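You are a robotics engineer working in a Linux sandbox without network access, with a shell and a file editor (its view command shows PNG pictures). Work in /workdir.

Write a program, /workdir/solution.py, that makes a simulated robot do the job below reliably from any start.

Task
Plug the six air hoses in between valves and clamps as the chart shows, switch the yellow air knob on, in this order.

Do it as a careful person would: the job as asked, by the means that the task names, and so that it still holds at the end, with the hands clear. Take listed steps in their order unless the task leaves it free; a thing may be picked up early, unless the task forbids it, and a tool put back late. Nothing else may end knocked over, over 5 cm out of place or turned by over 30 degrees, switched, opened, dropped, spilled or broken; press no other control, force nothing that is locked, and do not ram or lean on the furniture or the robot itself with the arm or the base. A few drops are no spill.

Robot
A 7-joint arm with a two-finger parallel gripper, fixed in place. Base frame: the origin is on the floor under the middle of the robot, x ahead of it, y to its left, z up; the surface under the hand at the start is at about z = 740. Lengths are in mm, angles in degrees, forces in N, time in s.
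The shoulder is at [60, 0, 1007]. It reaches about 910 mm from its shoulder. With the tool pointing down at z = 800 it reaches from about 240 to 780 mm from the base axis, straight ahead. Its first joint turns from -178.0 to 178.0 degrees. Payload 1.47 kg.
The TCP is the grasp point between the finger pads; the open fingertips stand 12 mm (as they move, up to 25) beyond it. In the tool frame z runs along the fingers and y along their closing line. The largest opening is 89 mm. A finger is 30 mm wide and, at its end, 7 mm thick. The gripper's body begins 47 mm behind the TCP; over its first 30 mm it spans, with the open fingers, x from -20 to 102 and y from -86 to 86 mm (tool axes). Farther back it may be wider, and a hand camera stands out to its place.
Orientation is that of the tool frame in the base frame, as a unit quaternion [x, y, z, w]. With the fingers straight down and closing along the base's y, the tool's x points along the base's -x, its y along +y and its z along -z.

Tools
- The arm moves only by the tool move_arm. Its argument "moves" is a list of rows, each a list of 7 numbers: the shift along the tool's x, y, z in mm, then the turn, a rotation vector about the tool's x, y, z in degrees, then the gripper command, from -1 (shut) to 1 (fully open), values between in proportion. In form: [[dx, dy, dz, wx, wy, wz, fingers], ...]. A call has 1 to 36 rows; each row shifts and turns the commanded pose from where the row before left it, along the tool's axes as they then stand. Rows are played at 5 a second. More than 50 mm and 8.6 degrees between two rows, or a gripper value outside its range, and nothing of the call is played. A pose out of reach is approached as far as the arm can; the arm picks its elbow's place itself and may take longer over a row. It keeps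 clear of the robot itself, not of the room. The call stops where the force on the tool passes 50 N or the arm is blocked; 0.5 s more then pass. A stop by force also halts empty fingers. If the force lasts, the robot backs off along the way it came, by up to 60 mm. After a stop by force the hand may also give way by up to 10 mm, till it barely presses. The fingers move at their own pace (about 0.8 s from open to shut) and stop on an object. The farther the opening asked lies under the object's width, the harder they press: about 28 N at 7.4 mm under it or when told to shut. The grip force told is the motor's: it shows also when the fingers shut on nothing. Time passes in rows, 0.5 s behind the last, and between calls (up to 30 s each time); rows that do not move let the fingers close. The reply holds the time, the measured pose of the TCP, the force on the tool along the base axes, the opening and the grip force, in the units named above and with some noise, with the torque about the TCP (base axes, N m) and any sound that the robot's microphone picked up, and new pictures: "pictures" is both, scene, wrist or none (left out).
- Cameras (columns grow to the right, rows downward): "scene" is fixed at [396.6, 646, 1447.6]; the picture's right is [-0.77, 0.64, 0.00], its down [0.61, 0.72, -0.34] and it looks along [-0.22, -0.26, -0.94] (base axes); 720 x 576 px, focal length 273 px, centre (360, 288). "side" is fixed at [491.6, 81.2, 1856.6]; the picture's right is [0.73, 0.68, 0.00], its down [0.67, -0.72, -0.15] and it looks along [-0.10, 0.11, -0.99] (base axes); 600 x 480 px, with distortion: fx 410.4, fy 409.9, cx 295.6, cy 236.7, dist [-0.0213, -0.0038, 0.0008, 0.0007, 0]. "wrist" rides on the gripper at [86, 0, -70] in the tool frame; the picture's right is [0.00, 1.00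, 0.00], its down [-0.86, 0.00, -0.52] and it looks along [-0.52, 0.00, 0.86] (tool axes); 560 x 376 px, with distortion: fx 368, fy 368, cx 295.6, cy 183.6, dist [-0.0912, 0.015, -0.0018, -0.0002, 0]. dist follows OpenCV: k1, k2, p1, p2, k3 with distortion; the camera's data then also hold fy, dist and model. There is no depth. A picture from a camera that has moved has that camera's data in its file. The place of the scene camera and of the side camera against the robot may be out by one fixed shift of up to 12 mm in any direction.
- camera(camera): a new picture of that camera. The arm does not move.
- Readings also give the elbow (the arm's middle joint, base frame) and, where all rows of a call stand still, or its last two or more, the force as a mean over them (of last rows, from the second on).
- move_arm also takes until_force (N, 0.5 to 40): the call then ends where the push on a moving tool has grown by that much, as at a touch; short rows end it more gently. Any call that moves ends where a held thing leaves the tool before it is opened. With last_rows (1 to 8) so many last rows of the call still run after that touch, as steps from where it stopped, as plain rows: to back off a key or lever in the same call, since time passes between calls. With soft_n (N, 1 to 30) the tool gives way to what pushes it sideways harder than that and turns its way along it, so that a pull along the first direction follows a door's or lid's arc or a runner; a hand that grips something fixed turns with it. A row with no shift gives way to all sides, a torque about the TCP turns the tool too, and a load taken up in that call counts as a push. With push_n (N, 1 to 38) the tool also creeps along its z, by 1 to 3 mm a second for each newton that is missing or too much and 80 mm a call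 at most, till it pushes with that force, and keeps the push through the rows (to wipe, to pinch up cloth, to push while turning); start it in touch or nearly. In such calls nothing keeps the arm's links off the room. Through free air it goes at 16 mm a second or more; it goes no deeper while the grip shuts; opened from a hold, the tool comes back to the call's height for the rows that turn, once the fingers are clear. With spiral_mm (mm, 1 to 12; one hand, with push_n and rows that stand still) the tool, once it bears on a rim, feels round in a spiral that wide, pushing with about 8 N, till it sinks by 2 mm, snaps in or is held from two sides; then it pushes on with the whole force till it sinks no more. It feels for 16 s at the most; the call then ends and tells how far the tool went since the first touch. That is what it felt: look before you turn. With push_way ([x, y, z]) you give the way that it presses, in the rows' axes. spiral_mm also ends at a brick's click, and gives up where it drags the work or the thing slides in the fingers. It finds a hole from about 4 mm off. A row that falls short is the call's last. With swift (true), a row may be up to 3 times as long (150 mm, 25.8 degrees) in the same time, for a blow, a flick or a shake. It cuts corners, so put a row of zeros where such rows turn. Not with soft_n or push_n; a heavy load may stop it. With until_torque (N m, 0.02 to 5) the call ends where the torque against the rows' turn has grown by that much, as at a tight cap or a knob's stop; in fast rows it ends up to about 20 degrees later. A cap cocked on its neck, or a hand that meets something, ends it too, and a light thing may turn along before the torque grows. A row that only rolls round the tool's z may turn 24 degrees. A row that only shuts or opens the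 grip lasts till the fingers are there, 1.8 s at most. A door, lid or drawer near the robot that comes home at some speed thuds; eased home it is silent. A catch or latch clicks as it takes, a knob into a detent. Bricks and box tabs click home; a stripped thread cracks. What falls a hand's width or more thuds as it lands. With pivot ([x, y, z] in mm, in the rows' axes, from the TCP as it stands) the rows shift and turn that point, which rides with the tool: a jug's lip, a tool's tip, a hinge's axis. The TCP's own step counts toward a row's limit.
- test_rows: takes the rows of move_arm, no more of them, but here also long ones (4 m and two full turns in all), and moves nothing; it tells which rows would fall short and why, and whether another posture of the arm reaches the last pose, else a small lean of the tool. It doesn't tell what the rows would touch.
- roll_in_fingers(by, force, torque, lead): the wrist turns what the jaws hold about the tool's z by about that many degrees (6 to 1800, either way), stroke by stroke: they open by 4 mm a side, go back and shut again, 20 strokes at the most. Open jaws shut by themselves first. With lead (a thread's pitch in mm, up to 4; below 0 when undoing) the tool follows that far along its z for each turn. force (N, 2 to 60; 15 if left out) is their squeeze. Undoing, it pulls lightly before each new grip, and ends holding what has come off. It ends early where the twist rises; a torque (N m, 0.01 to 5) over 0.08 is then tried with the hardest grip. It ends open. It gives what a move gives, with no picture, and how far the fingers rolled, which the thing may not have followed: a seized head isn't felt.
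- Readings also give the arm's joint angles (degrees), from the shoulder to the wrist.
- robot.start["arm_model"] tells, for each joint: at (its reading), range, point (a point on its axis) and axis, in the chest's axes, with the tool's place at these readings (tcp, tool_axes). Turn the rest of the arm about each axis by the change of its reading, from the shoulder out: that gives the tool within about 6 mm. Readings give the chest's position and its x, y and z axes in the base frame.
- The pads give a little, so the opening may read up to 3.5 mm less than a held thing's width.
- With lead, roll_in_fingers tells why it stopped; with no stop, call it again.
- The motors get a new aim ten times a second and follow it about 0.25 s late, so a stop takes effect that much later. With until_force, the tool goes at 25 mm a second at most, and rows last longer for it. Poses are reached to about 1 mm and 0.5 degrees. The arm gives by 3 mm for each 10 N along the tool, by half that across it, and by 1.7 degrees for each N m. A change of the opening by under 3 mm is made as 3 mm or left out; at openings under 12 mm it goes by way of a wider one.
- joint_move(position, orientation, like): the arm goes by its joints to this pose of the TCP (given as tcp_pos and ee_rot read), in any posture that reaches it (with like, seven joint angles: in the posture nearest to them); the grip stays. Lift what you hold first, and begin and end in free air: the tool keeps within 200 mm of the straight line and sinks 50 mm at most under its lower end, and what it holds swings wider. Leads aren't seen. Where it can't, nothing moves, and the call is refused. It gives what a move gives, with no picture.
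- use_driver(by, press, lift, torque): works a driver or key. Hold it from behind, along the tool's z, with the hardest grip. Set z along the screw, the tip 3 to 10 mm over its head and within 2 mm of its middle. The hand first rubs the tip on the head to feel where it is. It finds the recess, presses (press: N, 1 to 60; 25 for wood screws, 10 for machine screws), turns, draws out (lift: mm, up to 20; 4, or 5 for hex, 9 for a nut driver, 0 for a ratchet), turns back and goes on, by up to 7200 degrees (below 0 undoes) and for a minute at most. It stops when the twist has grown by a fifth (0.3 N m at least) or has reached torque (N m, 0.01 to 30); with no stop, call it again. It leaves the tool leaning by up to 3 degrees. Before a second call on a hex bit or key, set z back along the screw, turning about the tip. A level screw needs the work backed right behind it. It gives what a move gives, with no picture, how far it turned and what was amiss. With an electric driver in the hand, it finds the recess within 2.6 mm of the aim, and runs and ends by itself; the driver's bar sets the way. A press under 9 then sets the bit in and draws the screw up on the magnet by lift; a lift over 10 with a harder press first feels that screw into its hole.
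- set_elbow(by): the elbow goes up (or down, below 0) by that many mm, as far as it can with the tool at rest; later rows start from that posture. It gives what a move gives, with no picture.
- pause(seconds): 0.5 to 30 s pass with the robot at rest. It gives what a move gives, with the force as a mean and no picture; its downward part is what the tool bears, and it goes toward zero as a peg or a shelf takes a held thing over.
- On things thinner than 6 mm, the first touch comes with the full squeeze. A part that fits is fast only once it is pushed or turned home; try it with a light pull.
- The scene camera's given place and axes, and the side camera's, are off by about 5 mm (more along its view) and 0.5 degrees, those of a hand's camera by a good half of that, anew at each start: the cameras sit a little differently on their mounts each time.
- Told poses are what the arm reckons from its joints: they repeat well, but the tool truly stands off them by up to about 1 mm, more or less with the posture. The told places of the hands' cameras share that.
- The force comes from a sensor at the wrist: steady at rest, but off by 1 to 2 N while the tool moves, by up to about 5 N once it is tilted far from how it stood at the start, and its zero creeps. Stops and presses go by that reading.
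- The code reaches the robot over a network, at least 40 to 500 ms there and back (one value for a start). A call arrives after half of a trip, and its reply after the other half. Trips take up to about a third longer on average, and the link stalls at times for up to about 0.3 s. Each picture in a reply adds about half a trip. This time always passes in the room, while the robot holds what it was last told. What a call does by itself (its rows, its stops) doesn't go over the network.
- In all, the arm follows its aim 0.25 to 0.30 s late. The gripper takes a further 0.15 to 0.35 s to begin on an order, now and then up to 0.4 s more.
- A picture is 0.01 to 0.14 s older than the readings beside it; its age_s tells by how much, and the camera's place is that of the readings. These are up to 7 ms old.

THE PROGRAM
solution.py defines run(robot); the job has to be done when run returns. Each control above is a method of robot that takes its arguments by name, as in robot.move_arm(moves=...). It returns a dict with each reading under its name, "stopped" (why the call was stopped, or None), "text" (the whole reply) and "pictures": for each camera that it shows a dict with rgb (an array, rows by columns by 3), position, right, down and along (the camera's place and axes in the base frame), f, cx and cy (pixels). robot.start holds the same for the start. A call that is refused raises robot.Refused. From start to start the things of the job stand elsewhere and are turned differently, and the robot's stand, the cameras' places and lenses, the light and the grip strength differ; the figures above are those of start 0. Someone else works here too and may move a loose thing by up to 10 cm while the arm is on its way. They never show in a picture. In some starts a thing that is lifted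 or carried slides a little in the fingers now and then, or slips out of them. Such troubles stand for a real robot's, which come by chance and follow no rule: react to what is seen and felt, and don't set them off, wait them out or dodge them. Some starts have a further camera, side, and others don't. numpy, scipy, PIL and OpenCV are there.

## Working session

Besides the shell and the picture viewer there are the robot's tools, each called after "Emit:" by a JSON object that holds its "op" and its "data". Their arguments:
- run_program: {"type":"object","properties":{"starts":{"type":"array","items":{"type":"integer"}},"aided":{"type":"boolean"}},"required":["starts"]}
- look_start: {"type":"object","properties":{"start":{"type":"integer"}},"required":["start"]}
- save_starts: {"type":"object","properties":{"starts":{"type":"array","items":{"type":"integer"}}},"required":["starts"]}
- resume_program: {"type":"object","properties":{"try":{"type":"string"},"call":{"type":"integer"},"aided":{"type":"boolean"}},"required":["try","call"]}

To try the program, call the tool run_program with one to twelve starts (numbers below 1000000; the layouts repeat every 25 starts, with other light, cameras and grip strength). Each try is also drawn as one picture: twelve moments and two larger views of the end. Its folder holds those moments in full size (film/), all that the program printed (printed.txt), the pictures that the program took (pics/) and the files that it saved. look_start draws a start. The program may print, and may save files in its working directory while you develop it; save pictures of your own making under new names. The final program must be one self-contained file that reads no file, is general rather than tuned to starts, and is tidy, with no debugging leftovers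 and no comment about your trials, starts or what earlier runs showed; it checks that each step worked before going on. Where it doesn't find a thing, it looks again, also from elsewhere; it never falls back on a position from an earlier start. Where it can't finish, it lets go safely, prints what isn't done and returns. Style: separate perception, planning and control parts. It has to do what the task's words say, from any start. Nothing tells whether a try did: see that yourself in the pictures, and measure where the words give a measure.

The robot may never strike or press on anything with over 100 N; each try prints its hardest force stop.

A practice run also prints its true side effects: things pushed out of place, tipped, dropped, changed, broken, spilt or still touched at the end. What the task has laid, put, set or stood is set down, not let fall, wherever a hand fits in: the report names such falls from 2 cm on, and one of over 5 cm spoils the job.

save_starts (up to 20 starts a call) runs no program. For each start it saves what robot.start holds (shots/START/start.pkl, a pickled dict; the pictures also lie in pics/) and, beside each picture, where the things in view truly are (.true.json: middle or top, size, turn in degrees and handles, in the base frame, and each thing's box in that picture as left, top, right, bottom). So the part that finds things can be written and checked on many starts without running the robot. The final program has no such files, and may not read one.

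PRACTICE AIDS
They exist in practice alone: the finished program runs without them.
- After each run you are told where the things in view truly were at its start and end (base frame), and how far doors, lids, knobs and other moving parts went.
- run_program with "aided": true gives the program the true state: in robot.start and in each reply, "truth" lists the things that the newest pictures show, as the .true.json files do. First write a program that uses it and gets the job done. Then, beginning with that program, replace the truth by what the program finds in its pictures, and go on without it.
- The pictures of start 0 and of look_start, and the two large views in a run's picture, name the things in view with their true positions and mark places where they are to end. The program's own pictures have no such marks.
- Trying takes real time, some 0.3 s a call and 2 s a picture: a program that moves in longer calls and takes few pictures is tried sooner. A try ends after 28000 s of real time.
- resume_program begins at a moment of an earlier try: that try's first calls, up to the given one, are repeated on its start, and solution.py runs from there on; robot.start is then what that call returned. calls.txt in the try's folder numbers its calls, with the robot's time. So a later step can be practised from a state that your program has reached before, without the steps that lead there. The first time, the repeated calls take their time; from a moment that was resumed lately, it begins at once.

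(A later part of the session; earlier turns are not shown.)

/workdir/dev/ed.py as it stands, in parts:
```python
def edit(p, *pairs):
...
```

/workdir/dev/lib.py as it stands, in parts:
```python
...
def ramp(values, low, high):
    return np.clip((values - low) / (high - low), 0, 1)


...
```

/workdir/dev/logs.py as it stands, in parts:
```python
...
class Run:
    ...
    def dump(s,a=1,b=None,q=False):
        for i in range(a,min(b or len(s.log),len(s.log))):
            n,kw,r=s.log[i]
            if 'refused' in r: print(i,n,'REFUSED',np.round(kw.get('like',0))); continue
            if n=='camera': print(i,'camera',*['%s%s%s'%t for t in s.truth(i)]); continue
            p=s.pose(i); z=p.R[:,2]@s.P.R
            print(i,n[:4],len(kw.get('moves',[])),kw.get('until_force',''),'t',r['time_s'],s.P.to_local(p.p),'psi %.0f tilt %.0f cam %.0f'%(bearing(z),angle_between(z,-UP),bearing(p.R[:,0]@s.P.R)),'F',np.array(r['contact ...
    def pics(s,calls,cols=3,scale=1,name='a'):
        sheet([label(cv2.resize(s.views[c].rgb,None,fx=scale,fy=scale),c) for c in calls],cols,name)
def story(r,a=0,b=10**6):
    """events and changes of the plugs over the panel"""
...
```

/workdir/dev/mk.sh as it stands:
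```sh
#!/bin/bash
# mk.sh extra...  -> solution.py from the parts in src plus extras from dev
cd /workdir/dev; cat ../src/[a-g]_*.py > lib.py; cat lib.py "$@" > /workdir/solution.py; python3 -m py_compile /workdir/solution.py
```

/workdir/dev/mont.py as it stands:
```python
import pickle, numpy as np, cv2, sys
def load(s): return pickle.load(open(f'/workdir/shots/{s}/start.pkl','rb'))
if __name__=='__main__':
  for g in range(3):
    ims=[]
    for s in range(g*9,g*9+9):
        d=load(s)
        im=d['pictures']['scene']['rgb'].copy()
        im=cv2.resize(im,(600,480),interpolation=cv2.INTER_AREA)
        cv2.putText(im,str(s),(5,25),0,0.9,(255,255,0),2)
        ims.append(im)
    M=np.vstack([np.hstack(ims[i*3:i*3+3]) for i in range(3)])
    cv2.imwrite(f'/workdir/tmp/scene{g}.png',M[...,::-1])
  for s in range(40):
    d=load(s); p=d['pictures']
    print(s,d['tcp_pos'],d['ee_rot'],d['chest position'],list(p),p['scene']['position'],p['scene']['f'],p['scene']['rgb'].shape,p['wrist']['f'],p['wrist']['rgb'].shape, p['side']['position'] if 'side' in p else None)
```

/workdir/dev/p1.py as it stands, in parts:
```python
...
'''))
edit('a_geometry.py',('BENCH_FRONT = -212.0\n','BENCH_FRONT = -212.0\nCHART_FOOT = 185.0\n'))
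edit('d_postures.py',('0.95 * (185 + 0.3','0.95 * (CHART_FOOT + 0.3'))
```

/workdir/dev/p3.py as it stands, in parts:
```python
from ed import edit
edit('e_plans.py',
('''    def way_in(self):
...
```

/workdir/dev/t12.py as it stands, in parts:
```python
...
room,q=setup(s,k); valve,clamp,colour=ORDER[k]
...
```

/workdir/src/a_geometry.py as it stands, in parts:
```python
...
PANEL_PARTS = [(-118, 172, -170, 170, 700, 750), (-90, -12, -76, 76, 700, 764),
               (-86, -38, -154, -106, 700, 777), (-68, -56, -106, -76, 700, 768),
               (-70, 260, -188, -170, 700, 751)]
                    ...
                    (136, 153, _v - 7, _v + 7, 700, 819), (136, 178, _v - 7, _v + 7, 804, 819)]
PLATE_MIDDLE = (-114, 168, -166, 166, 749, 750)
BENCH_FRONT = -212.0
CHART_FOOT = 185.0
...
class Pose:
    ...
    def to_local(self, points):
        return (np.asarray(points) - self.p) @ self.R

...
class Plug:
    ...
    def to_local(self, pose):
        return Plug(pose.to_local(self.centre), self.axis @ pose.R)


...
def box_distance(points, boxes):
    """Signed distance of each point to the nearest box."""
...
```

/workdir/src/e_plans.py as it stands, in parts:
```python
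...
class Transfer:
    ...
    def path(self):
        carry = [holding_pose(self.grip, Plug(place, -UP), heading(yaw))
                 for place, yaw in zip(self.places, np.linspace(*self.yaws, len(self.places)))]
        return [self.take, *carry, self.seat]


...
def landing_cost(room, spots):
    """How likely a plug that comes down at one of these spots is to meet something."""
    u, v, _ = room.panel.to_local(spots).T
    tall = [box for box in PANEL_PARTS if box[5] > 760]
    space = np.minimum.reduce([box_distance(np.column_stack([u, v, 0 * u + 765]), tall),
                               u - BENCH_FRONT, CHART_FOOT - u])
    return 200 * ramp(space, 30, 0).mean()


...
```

```bash
cd /workdir/dev; cat t6.py; echo ------; cat t9.py; echo ------; cat t12.py; echo -----; cat t15.py; echo ----; cat tap.py; echo ----; cat logs.py; echo ----; cat show.py; echo; echo ----; cat resume.py
```

```text
import sys,time
from lib import *
from mont import load
ORDER=[('1','B','blue'),('2','A','blue'),('1','B','red'),('2','A','red'),('3','C','blue'),('3','C','red')]
def psi(room,p): return wrapped(bearing(p.R[:,2]@room.panel.R))
for s in map(int,sys.argv[1:]):
    st=load(s); vs={k:View(p) for k,p in st['pictures'].items()}
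    P=max((guess_panel(v) for v in vs.values()),key=lambda g:g[0])[1]
    room=Room(P,[v.eye.p for k,v in vs.items() if k!='wrist']); q=np.array(st['joint angles'])
    print('== start',s,'robot at',P.to_local(SHOULDER).round())
    for valve,clamp,colour in ORDER:
            ports=((valve,colour),(clamp,colour)); t=time.time()
            best=plan_placings(room,ports,q); print(valve,clamp,colour,'%.1fs'%(time.time()-t))
            for side,pl in best.items():
                room.seated.add(pl.ports[0]); room.loose_arches[0]=arch_beads(room.seated_plug(pl.ports[0]),pl.landing); t=time.time()
                r=plan_transfer(room,pl.landing,pl.ports[0],second_seatings(room,*pl.ports),q)
                print('  %2d %s cost %.0f psi %.0f land %s'%(side,pl.ports[0][0],pl.cost,psi(room,pl.seat),P.to_local(pl.landing.centre)[:2].round()),end=' ')
                if r: print('| cost %.0f slant %.0f psi %.0f>%.0f spin %.0f via %s'%(r.cost,np.degrees(np.arcsin(r.grip.axis[0])),psi(room,r.take),psi(room,r.seat),r.yaws[1]-r.yaws[0],P.to_local(r.places[6]).round()),'%.1fs'%(time.time()-t))
                else: print('NO SECOND')
                room.seated.remove(pl.ports[0]); room.loose_arches={}
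            room.seated.update(ports); room.arches[ports]=arch_beads(*map(room.seated_plug,ports))
    k=plan_knob(room,0,q); print('knob',k and ((k[0][0].R.T@P.R)[[0,2]].round(2).tolist(),k[1].round()))
------
import sys,time
from lib import *
from mont import load
np.set_printoptions(suppress=True, precision=0, linewidth=220)
ORDER=[('1','B','blue'),('2','A','blue'),('1','B','red'),('2','A','red'),('3','C','blue'),('3','C','red')]
def psi(room,p): return wrapped(bearing(p.R[:,2]@room.panel.R))
def setup(s,k=0):
    st=load(s); vs={k:View(p) for k,p in st['pictures'].items()}
    P=max((guess_panel(v) for v in vs.values()),key=lambda g:g[0])[1]
    room=Room(P,[v.eye.p for k,v in vs.items() if k!='wrist']); q=np.array(st['joint angles'])
    for valve,clamp,colour in ORDER[:k]:
        ports=((valve,colour),(clamp,colour)); room.seated.update(ports); room.arches[ports]=arch_beads(*map(room.seated_plug,ports))
    return room,q
if __name__=='__main__':
  s=int(sys.argv[1])
  for k in range(6):
    room,q=setup(s,k); valve,clamp,colour=ORDER[k]
    for port in ((valve,colour),(clamp,colour)):
        o=sorted(seating_options(room,BENCH_GRIP,port),key=lambda o:psi(room,o[1]))
        print(port,' '.join('%.0f:%.0f+%.0f'%(psi(room,p),c-reach_cost(p)/2,reach_cost(p)/2) for c,p in o))
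        for side in (1,-1): print('     ',side,' '.join('%.0f:%.0f'%(psi(room,p),x) for c,p in o if (x:=c+placing_cost(room,port,p,bearing(p.R[:,2])-side*63)[0])<220))
------
from t9 import *
s,k=int(sys.argv[1]),int(sys.argv[2])
room,q=setup(s,k); valve,clamp,colour=ORDER[k]
ports=((valve,colour),(clamp,colour))
for order in (ports,ports[::-1]):
    print(order)
    for c,seat in sorted(seating_options(room,BENCH_GRIP,order[0]),key=lambda o:psi(room,o[1])):
        if c>300: continue
        out='  psi %4.0f seat %3.0f'%(psi(room,seat),c)
        for side in (1,-1):
            pl=placing_for(room,order,seat,side)
            br=room.brushing(densified(pl.way_in(room)[1:], 50), PLUG_WIDTH).max(); pr=0.5*room.pressing(room.seated_plug(order[0]),pl.landing)
            out+=' | %2d land %s lc %3.0f br %3.0f pr %3.0f'%(side,room.panel.to_local(pl.landing.centre)[:2],pl.cost-br-pr,br,pr)
            if c+pl.cost<250:
                path = pl.way_in(room) + [pl.seat] + room.way_out(pl.seat)
                f=best_posture(room,path,q); out+=' post %s'%(f and round(f[0]))
        print(out)
-----
from t9 import *
room,q=setup(0,0)
G={s:grip_for(s,11) for s in (18,24,30,36,42)}
def count(u,v,slants):
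    floor=750 if box_distance(np.array([u,v,745.]),PANEL_PARTS[:1])<0 else 740
    if box_distance(np.array([u,v,770.]),PANEL_PARTS)<7: return None
    out=[]
    for lean in (-UP,room.way(0,20),room.way(90,20),room.way(180,20),room.way(270,20)):
        plug=Plug(room.place(u,v,floor)-23*lean,lean); tilt=turn(np.cross(-UP,lean)+1e-9,angle_between(-UP,lean))
        poses=[holding_pose(G[s],plug,tilt@room.way(a)).raised(2) for s in slants for a in range(-105,106,15)]
        out.append(np.isfinite(room.brushing(poses,OPENING)).reshape(len(slants),-1).any(0).sum())
    return out
for slants in ((30,36,42),(18,24,30,36,42)):
    print(slants)
    for u in range(110,-171,-20):
        print('%4d'%u,' '.join('  ## ' if (c:=count(u,v,slants)) is None else '%2d/%-2d'%(c[0],min(c)) for v in range(190,-11,-15)))
print(list(range(190,-11,-15)))
----

# ---- dev only ----
import pickle, time, traceback
NOTES = []
class Tap:
    def __init__(s, robot):
        s._r = robot; s.start = robot.start; s.Refused = robot.Refused; s.log = [('start', {}, robot.start)]; s.t0 = time.time()
    def __getattr__(s, name):
        f = getattr(s._r, name)
        def call(**kw):
            try: r = f(**kw)
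            except s.Refused as e:
                s.log.append((name, kw, {'refused': str(e)})); print('REFUSED', name, str(e)[:100]); raise
            s.log.append((name, kw, r)); return r
        return call
def _plain(x, d=0):
    if isinstance(x, View): return ('view', getattr(x, 'call', None))
    if isinstance(x, Room): return ('room', _plain(x.panel), set(x.seated), dict(x.arches), dict(x.loose_arches), x.cameras)
    if hasattr(x, '__dataclass_fields__'): return (type(x).__name__, {k: _plain(getattr(x, k)) for k in x.__dataclass_fields__})
    if isinstance(x, (list, tuple)): return type(x)(_plain(v) for v in x)
    if isinstance(x, dict): return {k: _plain(v) for k, v in x.items()}
    if isinstance(x, set): return set(x)
    if isinstance(x, (Job, Arm)): return None
    return x
_depth = [0]
def _spy(f, name, deep=True):
    def g(*a, **k):
        n = len(TAP.log); args = _plain(a); t = time.process_time(); _depth[0] += deep
        try: r = f(*a, **k)
        except Setback as e:
            NOTES.append((name, n, args, ('Setback', str(e)), len(TAP.log))); raise
        finally: _depth[0] -= deep
        if not _depth[0]: NOTES.append((name, n, args, _plain(r), len(TAP.log)))
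        return r
    return g
for _n in 'fit_panel plate_white read_chart find_hoses fit_plug fit_held_plug find_loose_plugs knob_angle plan_pick plan_fetch plan_placings plan_transfer plan_knob'.split() + globals().get('SPIED', []):
    if _n in globals(): globals()[_n] = _spy(globals()[_n], _n)
for _c in (Job, Arm):
    for _n in 'grasp enter_port set_down seat_plug plug_in_first plug_in_second switch_on push_home holds_fast recover shut_on unplug check_plugs withdraw'.split():
        if hasattr(_c, _n): setattr(_c, _n, _spy(getattr(_c, _n), _n, False))
_look = Arm.look
def _l(self):
    v = _look(self); v.call = len(TAP.log) - 1; return v
Arm.look = _l
_run = run
def run(robot):
    global TAP
    TAP = t = Tap(robot)
    try: _run(t)
    except Exception: print(traceback.format_exc()[-900:])
    finally:
        last = [r for _, _, r in t.log if 'time_s' in r][-1]
        print('real %.0f cpu %.0f robot %.0f calls %d' % (time.time() - t.t0, time.process_time(), last['time_s'], len(t.log)))
        pickle.dump((t.log, NOTES), open('log.pkl', 'wb'))
----
from lib import *
import pickle, glob
def read(run):
    return pickle.load(open(f'/workdir/runs/{run}/log.pkl','rb'))
def views_of(log, mount=np.zeros(6), white=np.ones(3), P=None):
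    out=[]; last=None
    for i,(name,kw,r) in enumerate(log):
        if 'tcp_pos' in r: last=r
        if i and 'wrist' in r.get('pictures',{}):
            v=View(r['pictures']['wrist'],Pose(np.array(last['tcp_pos']),Rotation.from_quat(last['ee_rot']).as_matrix()),last['finger_gap']); v.correct(mount,white,P); v.call=i; out.append(v)
    return out
def surveys():
    for d in sorted(glob.glob('/workdir/runs/00[89]_*')):
        run=d.split('/')[-1]; log,notes=read(run); p,R,mount,white=notes[0]
        vs=views_of(log,mount,white); 
        yield run.split('start')[1], Pose(p,R), vs, ({'blue':vs[3:5],'red':vs[6:8]} if len(vs)==8 else {'blue':vs[3:4],'red':vs[5:6]})
def sheet(ims,cols,name='a'):
    h=max(i.shape[0] for i in ims); w=max(i.shape[1] for i in ims); M=np.zeros((h*-(-len(ims)//cols),w*cols,3),np.uint8)
    for k,i in enumerate(ims): M[k//cols*h:k//cols*h+i.shape[0],k%cols*w:k%cols*w+i.shape[1]]=np.clip(i,0,255)
    cv2.imwrite(f'/workdir/tmp/{name}.png',M[...,::-1])
def label(im,t):
    im=np.ascontiguousarray(np.clip(im,0,255).astype(np.uint8)); cv2.putText(im,str(t),(3,16),0,0.55,(255,255,0),2); return im
np.set_printoptions(suppress=True, precision=1, linewidth=200)
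def thaw(x):
    if isinstance(x,tuple) and len(x)==2 and isinstance(x[0],str) and isinstance(x[1],dict) and x[0] in globals(): 
        try: return globals()[x[0]](**{k:thaw(v) for k,v in x[1].items()})
        except TypeError: return {k:thaw(v) for k,v in x[1].items()}
    if isinstance(x,tuple) and len(x)==6 and isinstance(x[0],str) and x[0]=='room':
        r=Room(thaw(x[1]),x[5]); r.seated,r.arches=x[2:4]; r.loose_arches=x[4] if isinstance(x[4],dict) else {}; return r
    if isinstance(x,(list,tuple)): return type(x)(thaw(v) for v in x)
    if isinstance(x,dict): return {k:thaw(v) for k,v in x.items()}
    return x
class Run:
    def __init__(s,run):
        s.name=run; s.log,notes=read(run); s.notes=[(n,a,thaw(args),thaw(r),b) for n,a,args,r,b in notes]
        fp=[n for n in s.notes if n[0]=='fit_panel']; s.P,s.mount=fp[-1][3]; s.white=[n for n in s.notes if n[0]=='plate_white'][-1][3]
        s.views={v.call:v for v in views_of(s.log,s.mount,s.white,s.P)}
    def pose(s,i):
        while 'tcp_pos' not in s.log[i][2]: i-=1
        r=s.log[i][2]; return Pose(np.array(r['tcp_pos']),Rotation.from_quat(r['ee_rot']).as_matrix())
    def of(s,name): return [n for n in s.notes if n[0]==name]
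    def truth(s,i,zmin=752): return [(t['name'][0],s.P.to_local(np.array(t['centre'])).round(),t['tilt']) for t in s.log[i][2].get('truth',[]) if 'plug' in t['name'] and t['centre'][2]>zmin]
    def dump(s,a=1,b=None,q=False):
        for i in range(a,min(b or len(s.log),len(s.log))):
            n,kw,r=s.log[i]
            if 'refused' in r: print(i,n,'REFUSED',np.round(kw.get('like',0))); continue
            if n=='camera': print(i,'camera',*['%s%s%s'%t for t in s.truth(i)]); continue
            p=s.pose(i); z=p.R[:,2]@s.P.R
            print(i,n[:4],len(kw.get('moves',[])),kw.get('until_force',''),'t',r['time_s'],s.P.to_local(p.p),'psi %.0f tilt %.0f cam %.0f'%(bearing(z),angle_between(z,-UP),bearing(p.R[:,0]@s.P.R)),'F',np.array(r['contact_force'])@s.P.R,'gap',r['finger_gap'],r.get('heard',''),(r['stopped'] or '')[:60],np.round(r['joint angles']).astype(int) if q else '')
    def pics(s,calls,cols=3,scale=1,name='a'):
        sheet([label(cv2.resize(s.views[c].rgb,None,fx=scale,fy=scale),c) for c in calls],cols,name)
def story(r,a=0,b=10**6):
    """events and changes of the plugs over the panel"""
    ev={}
    for n in r.notes:
        if n[0] in ('plug_in_first','plug_in_second','unplug','grasp','seat_plug','set_down','recover','switch_on','check_plugs'):
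            ev.setdefault(n[1],[]).insert(0,n[0]+(' '+''.join(n[2][2]) if n[0]=='seat_plug' else ''))
            if isinstance(n[3],tuple) and n[3] and isinstance(n[3][0],str) and n[3][0]=='Setback' and n[0] in('plug_in_first','plug_in_second','switch_on'): ev.setdefault(n[4],[]).insert(0,'!!'+n[3][1][:40])
    last={}
    for i,(n,kw,x) in enumerate(r.log):
        if not a<=i<b: continue
        out=list(ev.get(i,[]))
        for c,p,t in r.truth(i):
            if abs(p[1])>200: continue
            key=next((k for k,v in last.items() if v[0]==c and distance(v[1],p)<1.8 and abs(v[2]-t)<5),None)
            if key is None: out.append('%s(%d,%d,%d)%d'%(c,*p,t)); last={k:v for k,v in last.items() if not(v[0]==c and distance(v[1],p)<8)}; last[i,len(out)]=(c,p,t)
        if x.get('heard'): out.append(str(x['heard']))
        if out: print(i,' '.join(out),end=' | ')
    print()
def arches(r,a=0,b=10**6):
    """changes of the hoses over the panel: centroid, top"""
    last=[]
    for i,(n,kw,x) in enumerate(r.log):
        if not a<=i<b: continue
        out=[]
        for t in x.get('truth',[]):
            if 'air hose' in t['name']:
                c=r.P.to_local(np.array(t['centre'])); k=np.append(c,t['top_z'])
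                if abs(c[1])<200 and 760<c[2]<960 and not any(n==t['name'] and distance(k,o)<7 for n,o in last):
                    last=[(n,o) for n,o in last if not(n==t['name'] and distance(k,o)<25)]+[(t['name'],k)]; out.append('%s(%d,%d,%d)^%d'%(t['name'][0],*k))
        if out: print(i,*out,end=' | ')
    print()
----
from logs import *
def seatlog(r,k=None):
    for j,n in enumerate(r.of('seat_plug')):
        if k is not None and j not in k: continue
        e=[m for m in r.of('enter_port') if n[1]<=m[1]<=n[4]]
        if not e: print(n[1],n[2][2],n[3]); continue
        seat=e[0][2][1]; home=e[0][2][2]; fw=leaning(seat); sd=seat.R[:,1]; print(n[1],n[2][2],n[3],'entered at',e[0][4])
        for i in range(e[0][1],n[4]):
            nm,kw,x=r.log[i]
            if 'tcp_pos' not in x: continue
            d=r.pose(i).p-seat.p; f=np.array(x['contact_force'])
            if d[2]>15.8 and not x['stopped']: continue
            t=min([t for t in x.get('truth',[]) if 'plug' in t['name']],key=lambda t:distance(t['centre'],home),default=None)
            c=np.array(t['centre'])-home if t else np.zeros(3)
            print('   %d %s h %.1f %.1f %.1f F %.0f %.0f %.0f'%(i,'feel' if 'until_force' in kw else 'tw' if len(kw['moves'])>5 else '',d@fw,d@sd,d[2],f@fw,f@sd,f[2]),'p %.1f %.1f %.0f /%d'%(c@fw,c@sd,c[2],t['tilt']) if t else '',x.get('heard') or '')

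----
# resume.py run call  -> ctx.py with make_job(robot) holding the state of that moment
import sys
from logs import *
r=Run(sys.argv[1]); call=int(sys.argv[2])
rooms=[(n[1],a) for n in r.notes for a in n[2] if isinstance(a,Room)]
before=[x for x in rooms if x[0]<=call+1]; room=max(before or rooms[:1],key=lambda x:x[0])[1]
seated=set(room.seated)
for n in r.of('seat_plug'):
    if n[4]<=call+1 and n[3] is None: seated.add(n[2][2])
L=lambda x: 'None' if x is None else 'np.array(%s)'%np.round(x,5).tolist()
open('ctx.py','w').write(f'''
def make_job(robot):
    robot.start.setdefault('pictures', {{}})
    job = Job(robot); job.overviews = {{}}
    room = job.room = Room(Pose({L(r.P.p)}, Rotation.from_matrix({L(r.P.R)}).as_matrix()), {L(room.cameras)})
    job.arm.panel = room.panel; job.arm.mount, job.arm.white = {L(r.mount)}, {L(r.white)}
    job.arm.opening = 0.0 if job.arm.gap < 17 else job.arm.gap
    room.seated = {seated!r}; room.loose_arches = {{{', '.join('%r: %s'%(k,L(v)) for k,v in room.loose_arches.items())}}}
    for a, b in {list(room.arches)!r}: room.arches[a, b] = arch_beads(room.seated_plug(a), room.seated_plug(b))
    NOTES.append(('fit_panel', 0, (), _plain((room.panel, job.arm.mount)), 0)); NOTES.append(('plate_white', 0, (), job.arm.white, 0))
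    return job
''')
print('seated',seated)
```

View /workdir/start0/pics/000_side.png

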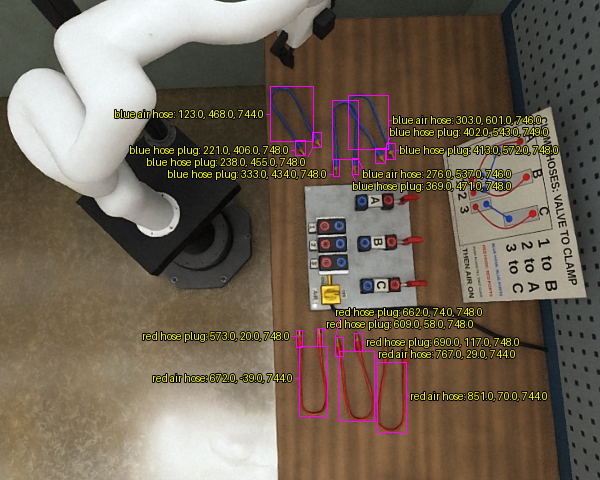

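```bash
cd /workdir/dev; ls ../runs | tail -30 | tr '\n' ' '; ./mk.sh tap.py; time python3 t6.py 0 13
```

```text
009_start4 009_start9 010_start13 010_start15 010_start21 010_start31 011_start0 011_start1 011_start15 011_start17 012_start0 013_start15 014_start0 014_start1 014_start15 014_start17 015_start15 016_start15 017_start15 018_start15 019_start0 019_start1 019_start15 019_start17 020_start1 021_start17 022_start0 023_start0 024_start0 025_start0 == start 0 robot at [-518.  105. 1007.]
1 B blue 10.1s
  -1 B cost 95 psi 15 land [64. 61.] | cost 33 slant 42 psi -90>-60 spin 30 via [ 16.  73. 853.] 1.0s
   1 1 cost 151 psi -165 land [-88. 110.] | cost 81 slant 42 psi -135>60 spin -165 via [ 23. 109. 854.] 3.8s
2 A blue 5.6s
  -1 A cost 135 psi -15 land [ 76. 179.] | cost 106 slant 42 psi -75>0 spin 75 via [-56. 167. 853.] 4.2s
   1 A cost 144 psi -105 land [-35. 116.] | cost 71 slant 42 psi -60>0 spin 60 via [-85.  48. 853.] 3.5s
1 B red 11.7s
  -1 1 cost 184 psi 0 land [-46. 124.] | cost 141 slant 36 psi -90>-90 spin -0 via [ 75. 126. 854.] 5.0s
   1 1 cost 152 psi -90 land [-145.   10.] | cost 89 slant 42 psi 45>75 spin 30 via [-57. -83. 854.] 1.3s
2 A red 1.6s
  -1 2 cost 132 psi 90 land [-145.   38.] | cost 74 slant 42 psi -75>-90 spin -15 via [-77. 145. 854.] 1.3s
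3 C blue 4.1s
   1 C cost 121 psi -15 land [  50. -194.] | cost 76 slant 42 psi 45>30 spin -15 via [ -44. -154.  853.] 1.6s
3 C red 3.1s
  -1 3 cost 227 psi 90 land [-145.  -10.] | cost 135 slant 42 psi 45>75 spin 30 via [-124. -171.  854.] 2.1s
knob ([[-0.87, 0.0, -0.5], [0.5, -0.0, -0.87]], array([ 117.,   31., -117.,  125.,   58.,   60.,  110.]))
== start 13 robot at [-532.  158. 1007.]
1 B blue 9.5s
  -1 B cost 98 psi 15 land [64. 61.] | cost 35 slant 42 psi -90>-60 spin 30 via [ 16.  73. 853.] 1.2s
2 A blue 5.4s
  -1 A cost 135 psi -15 land [ 76. 179.] | cost 110 slant 42 psi -75>0 spin 75 via [-56. 167. 853.] 6.8s
   1 A cost 175 psi -90 land [-34.  98.] | cost 65 slant 42 psi -30>0 spin 30 via [-76.  34. 853.] 1.8s
1 B red 8.8s
  -1 1 cost 180 psi 30 land [-74. 132.] | cost 147 slant 36 psi -60>-90 spin -30 via [ 60. 152. 854.] 4.4s
   1 1 cost 185 psi -90 land [-145.   10.] | cost 98 slant 42 psi 15>75 spin 60 via [-57. -83. 854.] 1.4s
2 A red 1.6s
  -1 2 cost 132 psi 90 land [-145.   38.] | cost 74 slant 42 psi -75>-90 spin -15 via [-77. 145. 854.] 1.4s
3 C blue 4.0s
   1 C cost 128 psi -15 land [  50. -194.] | cost 76 slant 42 psi 30>30 spin -0 via [ -44. -154.  853.] 1.6s
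3 C red 6.7s
  -1 3 cost 413 psi 90 land [-145.  -10.] | cost 289 slant 42 psi 30>60 spin 30 via [-124. -171.  854.] 5.9s
knob ([[-0.87, 0.0, -0.5], [0.5, -0.0, -0.87]], array([ 72.,  -9., -62., 120.,  14.,  40., 135.]))
real	2m3.248s
user	2m0.041s
sys	0m0.196s
```

```bash
cd /workdir/dev; cat > /tmp/e.py <<'EOF'
import sys; sys.path.insert(0,'/workdir/dev')
from ed import edit
edit('e_plans.py',
('''    """How likely a plug that comes down at one of these spots is to meet something."""
    u, v, _ = room.panel.to_local(spots).T
    tall = [box for box in PANEL_PARTS if box[5] > 760]
    space = np.minimum.reduce([box_distance(np.column_stack([u, v, 0 * u + 765]), tall),
                               u - BENCH_FRONT, CHART_FOOT - u])
    return 200 * ramp(space, 30, 0).mean()
''','''    """How likely a plug that comes down at one of these spots is to be out of the hand's reach."""
    u, v, _ = room.panel.to_local(spots).T
    tall = [box for box in PANEL_PARTS if box[5] > 760] + [CLAMP_ROW]
    space = np.minimum.reduce([box_distance(np.column_stack([u, v, 0 * u + 765]), tall),
                               u - BENCH_FRONT, CHART_FOOT - u])
    return 250 * ramp(space, 34, 0).mean()
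'''))
edit('a_geometry.py',('PLATE_MIDDLE = ','CLAMP_ROW = (18, 153, -130, 130, 700, 790)\nPLATE_MIDDLE = '))
EOF
python3 /tmp/e.py; ./mk.sh tap.py; (python3 t6.py 0 > /tmp/o0 &  python3 t6.py 13 > /tmp/o13; wait); cat /tmp/o0 /tmp/o13; python3 t12.py 13 0
```

```text
== start 0 robot at [-518.  105. 1007.]
1 B blue 9.8s
   1 1 cost 166 psi -165 land [-88. 110.] | cost 81 slant 42 psi -135>60 spin -165 via [ 23. 109. 854.] 3.4s
  -1 1 cost 171 psi 75 land [-94. 104.] | cost 88 slant 42 psi -135>75 spin -150 via [ 20. 112. 854.] 4.3s
2 A blue 4.4s
  -1 A cost 142 psi -15 land [ 76. 179.] | cost 106 slant 42 psi -75>0 spin 75 via [-56. 167. 853.] 4.3s
   1 A cost 157 psi -105 land [-35. 116.] | cost 71 slant 42 psi -60>0 spin 60 via [-85.  48. 853.] 3.8s
1 B red 12.8s
  -1 1 cost 188 psi 0 land [-46. 124.] | cost 141 slant 36 psi -90>-90 spin -0 via [ 75. 126. 854.] 5.6s
   1 1 cost 179 psi -90 land [-146.   24.] | cost 92 slant 42 psi 45>75 spin 30 via [-67. -82. 854.] 1.4s
2 A red 1.4s
  -1 2 cost 160 psi 90 land [-146.   24.] | cost 78 slant 42 psi -75>-90 spin -15 via [-89. 142. 854.] 1.5s
3 C blue 2.9s
   1 C cost 121 psi -15 land [  50. -194.] | cost 76 slant 42 psi 45>30 spin -15 via [ -44. -154.  853.] 1.7s
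3 C red 2.4s
  -1 3 cost 237 psi 90 land [-146.  -24.] | cost 131 slant 42 psi 45>75 spin 30 via [-113. -173.  854.] 1.9s
knob ([[-0.87, 0.0, -0.5], [0.5, -0.0, -0.87]], array([ 117.,   31., -117.,  125.,   58.,   60.,  110.]))
== start 13 robot at [-532.  158. 1007.]
1 B blue 9.6s
  -1 1 cost 175 psi 75 land [-94. 104.] | cost 89 slant 42 psi 30>75 spin 45 via [-84. -16. 854.] 3.8s
   1 1 cost 202 psi 120 land [-11. 113.] | cost 82 slant 42 psi -60>-105 spin -45 via [ 39.  71. 854.] 2.2s
2 A blue 4.8s
  -1 A cost 142 psi -15 land [ 76. 179.] | cost 110 slant 42 psi -75>0 spin 75 via [-56. 167. 853.] 6.2s
   1 A cost 202 psi -90 land [-34.  98.] | cost 65 slant 42 psi -30>0 spin 30 via [-76.  34. 853.] 2.0s
1 B red 8.5s
  -1 1 cost 180 psi 30 land [-74. 132.] | cost 147 slant 36 psi -60>-90 spin -30 via [ 60. 152. 854.] 4.8s
   1 1 cost 208 psi -90 land [-146.   24.] | cost 98 slant 42 psi 30>75 spin 45 via [-67. -82. 854.] 1.5s
2 A red 2.0s
  -1 2 cost 164 psi 90 land [-146.   24.] | cost 81 slant 42 psi -60>-90 spin -30 via [-89. 142. 854.] 1.8s
3 C blue 3.6s
   1 C cost 128 psi -15 land [  50. -194.] | cost 76 slant 42 psi 30>30 spin -0 via [ -44. -154.  853.] 1.7s
3 C red 5.3s
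  -1 3 cost 458 psi 75 land [-137.   -5.] | cost 292 slant 42 psi 15>60 spin 45 via [-129. -166.  854.] 3.3s
knob ([[-0.87, 0.0, -0.5], [0.5, -0.0, -0.87]], array([ 72.,  -9., -62., 120.,  14.,  40., 135.]))
(('1', 'blue'), ('B', 'blue'))
  psi -180 seat   4 |  1 land [-70. 123.] lc  11 br   0 pr   0 post None | -1 land [-70. -27.] lc 242 br   0 pr   0 post None
  psi -165 seat   1 |  1 land [-88. 110.] lc  41 br   0 pr   0 post None | -1 land [-28. -20.] lc 236 br   0 pr   0 post None
  psi -150 seat   2 |  1 land [-91. 102.] lc  81 br   0 pr   0 post None | -1 land [-28. -36.] lc 227 br   0 pr   0 post None
  psi -135 seat   0 |  1 land [-103.   84.] lc 140 br   0 pr   0 post None | -1 land [  4. -23.] lc 224 br   0 pr   0 post None
  psi -120 seat   0 |  1 land [-116.   52.] lc 172 br   0 pr   0 post 18 | -1 land [  0. -25.] lc 222 br   0 pr   0 post None
  psi -105 seat   0 |  1 land [-112.   44.] lc 209 br   0 pr   0 post 15 | -1 land [ 18. -14.] lc 223 br   0 pr   0 post 15
  psi  -90 seat   0 |  1 land [-108.   24.] lc 220 br   0 pr   0 post 15 | -1 land [19.  2.] lc 223 br   0 pr   0 post 13
  psi  -75 seat   0 |  1 land [-99.   5.] lc 229 br   0 pr   0 post 10 | -1 land [50. 31.] lc 250 br   0 pr   0
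  psi  -60 seat   1 |  1 land [-78. -22.] lc 249 br   0 pr   0 post 8 | -1 land [52. 52.] lc 250 br   0 pr   0
  psi  -45 seat   2 |  1 land [-68. -23.] lc 246 br   0 pr   0 post 15 | -1 land [25. 86.] lc 238 br   0 pr   0 post 15
  psi  -30 seat   3 |  1 land [-23. -31.] lc 224 br   0 pr   0 post 42 | -1 land [14. 99.] lc 184 br   0 pr   0 post 34
  psi  -15 seat   3 |  1 land [-15. -34.] lc 226 br   0 pr   0 post 26 | -1 land [ -1. 109.] lc 115 br   0 pr   0 post 25
  psi    0 seat  16 |  1 land [  6. -27.] lc 223 br   0 pr   0 post 41 | -1 land [-18. 115.] lc  67 br   0 pr   0 post 29
  psi   15 seat  17 |  1 land [ 24. -14.] lc 219 br   0 pr   0 post 69 | -1 land [-28. 128.] lc  32 br   0 pr   0 post 70
  psi   30 seat   1 |  1 land [14. -3.] lc 218 br   0 pr   0 post 50 | -1 land [-49. 126.] lc   5 br   0 pr   0 post 51
  psi   45 seat   0 |  1 land [25. 10.] lc 238 br   0 pr   0 post 48 | -1 land [-58. 128.] lc   3 br   0 pr   0 post 48
  psi   60 seat   0 |  1 land [52. 44.] lc 250 br   0 pr   0 | -1 land [-64. 121.] lc  21 br   0 pr   0 post 47
  psi   75 seat   0 |  1 land [50. 65.] lc 250 br   0 pr   0 | -1 land [-94. 104.] lc  57 br   0 pr   0 post 46
  psi   90 seat   0 |  1 land [19. 94.] lc 211 br   0 pr   0 post 46 | -1 land [-96.  95.] lc 102 br   0 pr   0 post 46
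  psi  105 seat   0 |  1 land [  5. 106.] lc 140 br   0 pr   0 post None | -1 land [-106.   77.] lc 154 br   0 pr   0 post None
  psi  120 seat   0 |  1 land [-11. 113.] lc  88 br   0 pr   0 post 42 | -1 land [-116.   44.] lc 192 br   0 pr   0 post 42
  psi  135 seat   7 |  1 land [-29. 116.] lc  49 br   0 pr   0 post 54 | -1 land [-112.   22.] lc 211 br   0 pr   0 post None
  psi  150 seat   3 |  1 land [-41. 127.] lc   8 br   0 pr   0 post None | -1 land [-102.    2.] lc 220 br   0 pr   0 post None
  psi  165 seat   6 |  1 land [-49. 130.] lc   0 br   0 pr   0 post None | -1 land [-94.  -2.] lc 236 br   0 pr   0 post None
(('B', 'blue'), ('1', 'blue'))
  psi -105 seat   0 |  1 land [-49. -17.] lc 250 br   0 pr   0 | -1 land [ 95. -56.] lc 250 br   0 pr   0
  psi  -90 seat   0 |  1 land [-18. -46.] lc 233 br   0 pr   0 post 16 | -1 land [108. -38.] lc 250 br   0 pr   0
  psi  -75 seat   0 |  1 land [-17. -62.] lc 218 br   0 pr   0 post 10 | -1 land [115. -17.] lc 250 br   0 pr   0
  psi  -60 seat   0 |  1 land [-21. -59.] lc 220 br   0 pr   0 post 8 | -1 land [117.   4.] lc 250 br   0 pr   0
  psi  -45 seat   4 |  1 land [  7. -80.] lc 218 br   0 pr   0 post 18 | -1 land [113.  26.] lc 250 br   0 pr   0
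  psi  -30 seat   2 |  1 land [ 29. -84.] lc 218 br   0 pr   0 post 34 | -1 land [103.  46.] lc 250 br   0 pr   0
  psi  -15 seat   2 |  1 land [ 29. -68.] lc 226 br   0 pr   0 post 41 | -1 land [89. 62.] lc 250 br   0 pr   0
  psi    0 seat  15 |  1 land [ 71. -75.] lc 250 br   0 pr   0 | -1 land [71. 75.] lc 250 br   0 pr   0
  psi   15 seat   4 |  1 land [ 89. -62.] lc 250 br   0 pr   0 | -1 land [29. 68.] lc 226 br   0 pr   0 post 54
  psi   30 seat   0 |  1 land [103. -46.] lc 250 br   0 pr   0 | -1 land [29. 84.] lc 218 br   0 pr   0 post 61
  psi   45 seat   0 |  1 land [113. -26.] lc 250 br   0 pr   0 | -1 land [ 7. 80.] lc 218 br   0 pr   0 post 49
  psi   60 seat   0 |  1 land [117.  -4.] lc 250 br   0 pr   0 | -1 land [-21.  59.] lc 220 br   0 pr   0 post 48
  psi   75 seat   0 |  1 land [115.  17.] lc 250 br   0 pr   0 | -1 land [-17.  62.] lc 218 br   0 pr   0 post None
  psi   90 seat   0 |  1 land [108.  38.] lc 250 br   0 pr   0 | -1 land [-18.  46.] lc 233 br   0 pr   0 post 50
  psi  105 seat   5 |  1 land [95. 56.] lc 250 br   0 pr   0 | -1 land [-49.  17.] lc 250 br   0 pr   0
```

```bash
cd /workdir/dev; python3 - <<'EOF'
from logs import *
r=Run('025_start0')
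story(r)
print([ (n[0],n[1],n[4]) for n in r.notes if n[0] in('find_hoses','plan_fetch','set_down')])
EOF
head -c 600 ../runs/025_start0/calls.txt; ls ../runs/025_start0; cat x8.py; cat x9.py
```

```text
0 b(41,81,774)9 b(32,-1,848)8 | 1 seat_plug Bblue | 2 b(40,79,774)5 b(31,-1,822)7 | 3 b(34,1,815)7 | 4 b(35,1,810)5 | 5 b(36,2,815)4 | 6 b(36,2,809)6 | 9 b(38,78,774)9 b(34,1,808)2 | 10 b(34,76,773)19 b(32,-1,804)2 | 13 b(36,75,773)13 b(34,-1,798)1 snap | 17 unplug | 21 grasp | 28 b(33,0,800)0 | 29 b(33,0,807)1 | 30 b(33,0,810)1 pop | 31 b(-37,103,1075)12 b(-24,31,1206)1 | 33 b(-43,126,1032)19 b(34,135,1217)34 | 34 b(-39,200,958)14 | 36 set_down | 40 plug_in_first | 44 grasp | 52 set_down | 58 grasp | 66 set_down | 78 grasp | 86 set_down | 94 grasp | 102 set_down | 114 grasp | 122 set_down | 126 recover !!no blue hose came to lie so that it can  | 127 plug_in_first | 129 grasp | 137 set_down | 156 grasp | 165 set_down | 183 grasp | 193 b(2,190,864)12 b(40,90,1104)52 | 194 b(61,57,1029)15 b(64,-7,1159)2 | 195 b(64,73,893)11 b(64,-6,1037)2 | 196 b(64,67,904)12 | 197 b(58,73,773)15 b(30,0,849)6 | 198 seat_plug Bblue | 199 b(58,71,774)12 b(33,0,822)6 | 200 b(34,1,814)6 | 201 b(56,71,773)16 b(35,-1,810)4 | 202 b(37,1,814)4 | 203 b(38,1,811)4 | 204 b(31,-1,814)4 | 205 b(32,0,812)4 | 206 b(33,0,814)4 | 207 b(35,0,809)4 | 211 b(52,69,772)23 b(34,-1,804)1 | 213 b(54,69,773)19 | 214 b(35,0,802)2 | 216 b(52,69,772)24 b(33,0,798)0 snap | 220 plug_in_second | 228 recover !!the loose plug stands where it cannot be | 229 unplug | 237 grasp | 244 b(34,-1,805)1 | 245 b(34,-1,807)1 | 246 b(34,1,813)1 pop | 247 b(-99,117,1078)12 b(-86,45,1207)1 | 251 set_down | 255 plug_in_first | 261 grasp | 267 recover !!the fingers shut to 0 mm instead of 6 mm | 269 check_plugs | 
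[('find_hoses', 21, 21), ('plan_fetch', 21, 21), ('set_down', 36, 40), ('find_hoses', 42, 42), ('find_hoses', 44, 44), ('plan_fetch', 44, 44), ('set_down', 52, 56), ('find_hoses', 58, 58), ('plan_fetch', 58, 58), ('set_down', 66, 70), ('find_hoses', 72, 72), ('find_hoses', 74, 74), ('find_hoses', 76, 76), ('find_hoses', 78, 78), ('plan_fetch', 78, 78), ('set_down', 86, 90), ('find_hoses', 92, 92), ('find_hoses', 94, 94), ('plan_fetch', 94, 94), ('set_down', 102, 106), ('find_hoses', 108, 108), ('find_hoses', 110, 110), ('find_hoses', 112, 112), ('find_hoses', 114, 114), ('plan_fetch', 114, 114), ('set_down', 122, 126), ('find_hoses', 129, 129), ('plan_fetch', 129, 129), ('set_down', 137, 141), ('find_hoses', 144, 144), ('find_hoses', 146, 146), ('find_hoses', 148, 148), ('find_hoses', 150, 150), ('plan_fetch', 156, 156), ('plan_fetch', 156, 156), ('set_down', 165, 169), ('find_hoses', 171, 171), ('find_hoses', 173, 173), ('find_hoses', 175, 175), ('find_hoses', 177, 177), ('plan_fetch', 183, 183), ('find_hoses', 231, 231), ('find_hoses', 233, 233), ('find_hoses', 235, 235), ('find_hoses', 237, 237), ('plan_fetch', 237, 237), ('set_down', 251, 255), ('find_hoses', 257, 257), ('find_hoses', 259, 259), ('find_hoses', 261, 261), ('plan_fetch', 261, 261)]
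1 2.2 s joint_move
2 2.5 s camera
3 4.7 s joint_move
4 5.0 s camera
5 8.0 s joint_move
6 10.8 s joint_move
7 11.2 s camera
8 14.3 s joint_move
9 14.6 s camera
10 19.9 s joint_move
11 23.4 s joint_move
12 23.7 s camera
13 27.7 s joint_move
14 31.1 s joint_move
15 32.7 s move_arm
16 33.0 s camera
17 34.5 s move_arm
18 37.4 s move_arm
19 38.5 s move_arm
20 39.9 s move_arm
21 44.1 s move_arm
22 46.8 s joint_move
23 51.4 s move_arm
24 51.6 s camera
25 53.1 s move_arm
26 54.1 s move_arm
27 57.5 s move_arm
28 58.7 s move_arm
29 62.7 s move_arm
30 63.8 s move_arm
31 64.8 s move_arm
32 65.9 s move_arm
calls.txt
film
film.png
log.pkl
pics
printed.txt
solution.py

def run(robot):
    job = make_job(robot); arm = job.arm; room = job.room
    job.half_of = lambda colour: 1 if colour == 'blue' else -1
    first = ('B', 'blue')
    grip = Plug(BENCH_GRIP.centre + 1.5 * UP @ holding_pose(BENCH_GRIP, Plug(np.zeros(3), heading(0)), -UP).R, BENCH_GRIP.axis)
    job.seat_plug('blue', first, grip, arm.pose)
    room.seat_first(first, Plug(room.place(45, 75, 773), -UP))
    job.withdraw()
    print(job.attempt('x', job.unplug, 'blue', first))
    ports = (('1', 'blue'), first)
    for _ in range(4):
        if not room.seated.issuperset(ports): job.connect('x', ports)
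    job.attempt('c', job.check_plugs)

def run(robot):
    job = make_job(robot); arm = job.arm; room = job.room
    port = ('B', 'blue'); home = room.seated_plug(port)
    grip = Plug(BENCH_GRIP.centre + 1.5 * UP @ holding_pose(BENCH_GRIP, Plug(np.zeros(3), heading(0)), -UP).R, BENCH_GRIP.axis)
    seen, fit = fit_held_plug(arm.look(), 'blue', grip, room.panel)
    seat = holding_pose(seen, home, leaning(arm.pose)); fw = leaning(seat); sd = seat.R[:, 1]
    def show(tag):
        t = min([t for t in arm.reply['truth'] if 'plug' in t['name']], key=lambda t: distance(t['centre'], arm.pose.p))
        d = arm.pose.p - seat.p; c = np.array(t['centre']) - home.centre; f = arm.force - arm.tare
        print(tag, 'hand %.1f %.1f %.1f' % (d @ fw, d @ sd, d[2]), 'F %.1f %.1f %.1f' % (f @ fw, f @ sd, f[2]), 'plug %.1f %.1f %.0f tilt %d' % (c @ fw, c @ sd, c[2], t['tilt']), 'S' if arm.reply['stopped'] else '', arm.reply.get('heard') or '')
    for along, aside in ((-1.5, 0), (0, 0), (9, 0), (1.5, 0), (7.5, 0), (3, 2.5), (3, -2.5), (6, 0), (3, 0), (4.5, 0)):
        aim = seat.shifted(along * fw + aside * sd)
        arm.go(aim.raised(17), step=15); arm.go(aim.raised(16.5), step=15); arm.tare = arm.force
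        arm.feel(aim.raised(8), 3, step=0.4); show((along, aside))
        arm.go(arm.pose.raised(17 - arm.pose.p[2] + seat.p[2]))
```

```bash
cd /workdir/dev; python3 - <<'EOF'
from logs import *
r=Run('025_start0')
r.pics([41,57,71,91,143,256],3,1)
r.dump(36,41); r.dump(44,57)
EOF
```

```text
36 move 14  t 140.9 [-57.6 376.5 797.8] psi 71 tilt 54 cam 71 F [-0.1  0.1  0.3] gap 14.4   
37 move 10 3 t 143.3 [-57.4 375.6 779.1] psi 71 tilt 54 cam 71 F [-0.1 -0.3  0.8] gap 14.4  stopped in row 8: the force on the tool changed by as much a 
38 move 1  t 144.9 [-57.4 375.6 779.3] psi 71 tilt 54 cam 71 F [ 0.1 -0.   0.6] gap 28.3   
39 move 3  t 146.5 [-58.8 376.3 868.8] psi 72 tilt 54 cam 72 F [ 0.1 -0.1  0.6] gap 28.3   
40 join 0  t 158.3 [  31.9  235.7 1103.7] psi 90 tilt 31 cam 90 F [-0.3  0.3  0.4] gap 28.3   
44 join 0  t 164.7 [-81.3 376.9 861.1] psi -43 tilt 0 cam 50 F [-0.1  0.6  0.4] gap 28.3   
45 move 1  t 166.2 [-80.9 374.5 830.9] psi -133 tilt 0 cam 50 F [0.1 0.1 0.1] gap 17.3   
46 move 2  t 167.5 [-80.8 376.5 779.7] psi -178 tilt 0 cam 50 F [-0.1  0.2  0.2] gap 17.3   
47 move 9 3 t 170.2 [-81.1 376.2 765.3] psi -133 tilt 0 cam 50 F [-0.3  0.   0.5] gap 17.3  stopped in row 9: the force on the tool changed by as much a 
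48 move 1  t 171.2 [-81.3 376.  766.4] psi 56 tilt 1 cam 50 F [0.  0.1 0. ] gap 17.3   
49 move 1  t 172.6 [-81.1 376.2 766.4] psi 56 tilt 1 cam 50 F [0.1 0.2 0.1] gap 5.1   
50 move 16  t 176.8 [ -83.6  348.6 1095.7] psi -178 tilt 0 cam 50 F [-0.1  0.2 -0.4] gap 5.1   
51 join 0  t 178.7 [-118.7  462.8 1095.1] psi -171 tilt 0 cam 63 F [ 0.2  0.2 -0.9] gap 5.1   
52 move 14  t 182.5 [-118.6  462.8  796.6] psi 9 tilt 0 cam 63 F [-0.1  0.4  0.2] gap 5.1   
53 move 10 3 t 185.5 [-119.2  463.3  765. ] psi 9 tilt 0 cam 63 F [-0.1 -0.1  0.7] gap 5.1  stopped in row 10: the force on the tool changed by as much  
54 move 1  t 186.9 [-119.1  463.2  765.4] psi -18 tilt 0 cam 63 F [ 0.2 -0.1  1. ] gap 19.9   
55 move 3  t 188.4 [-119.   462.8  855.5] psi 99 tilt 0 cam 63 F [-0.4 -0.1 -0.4] gap 19.9   
56 join 0  t 191.0 [ -13.8  245.4 1103.5] psi 90 tilt 31 cam 90 F [-0.1  0.5  0.3] gap 19.9   
```

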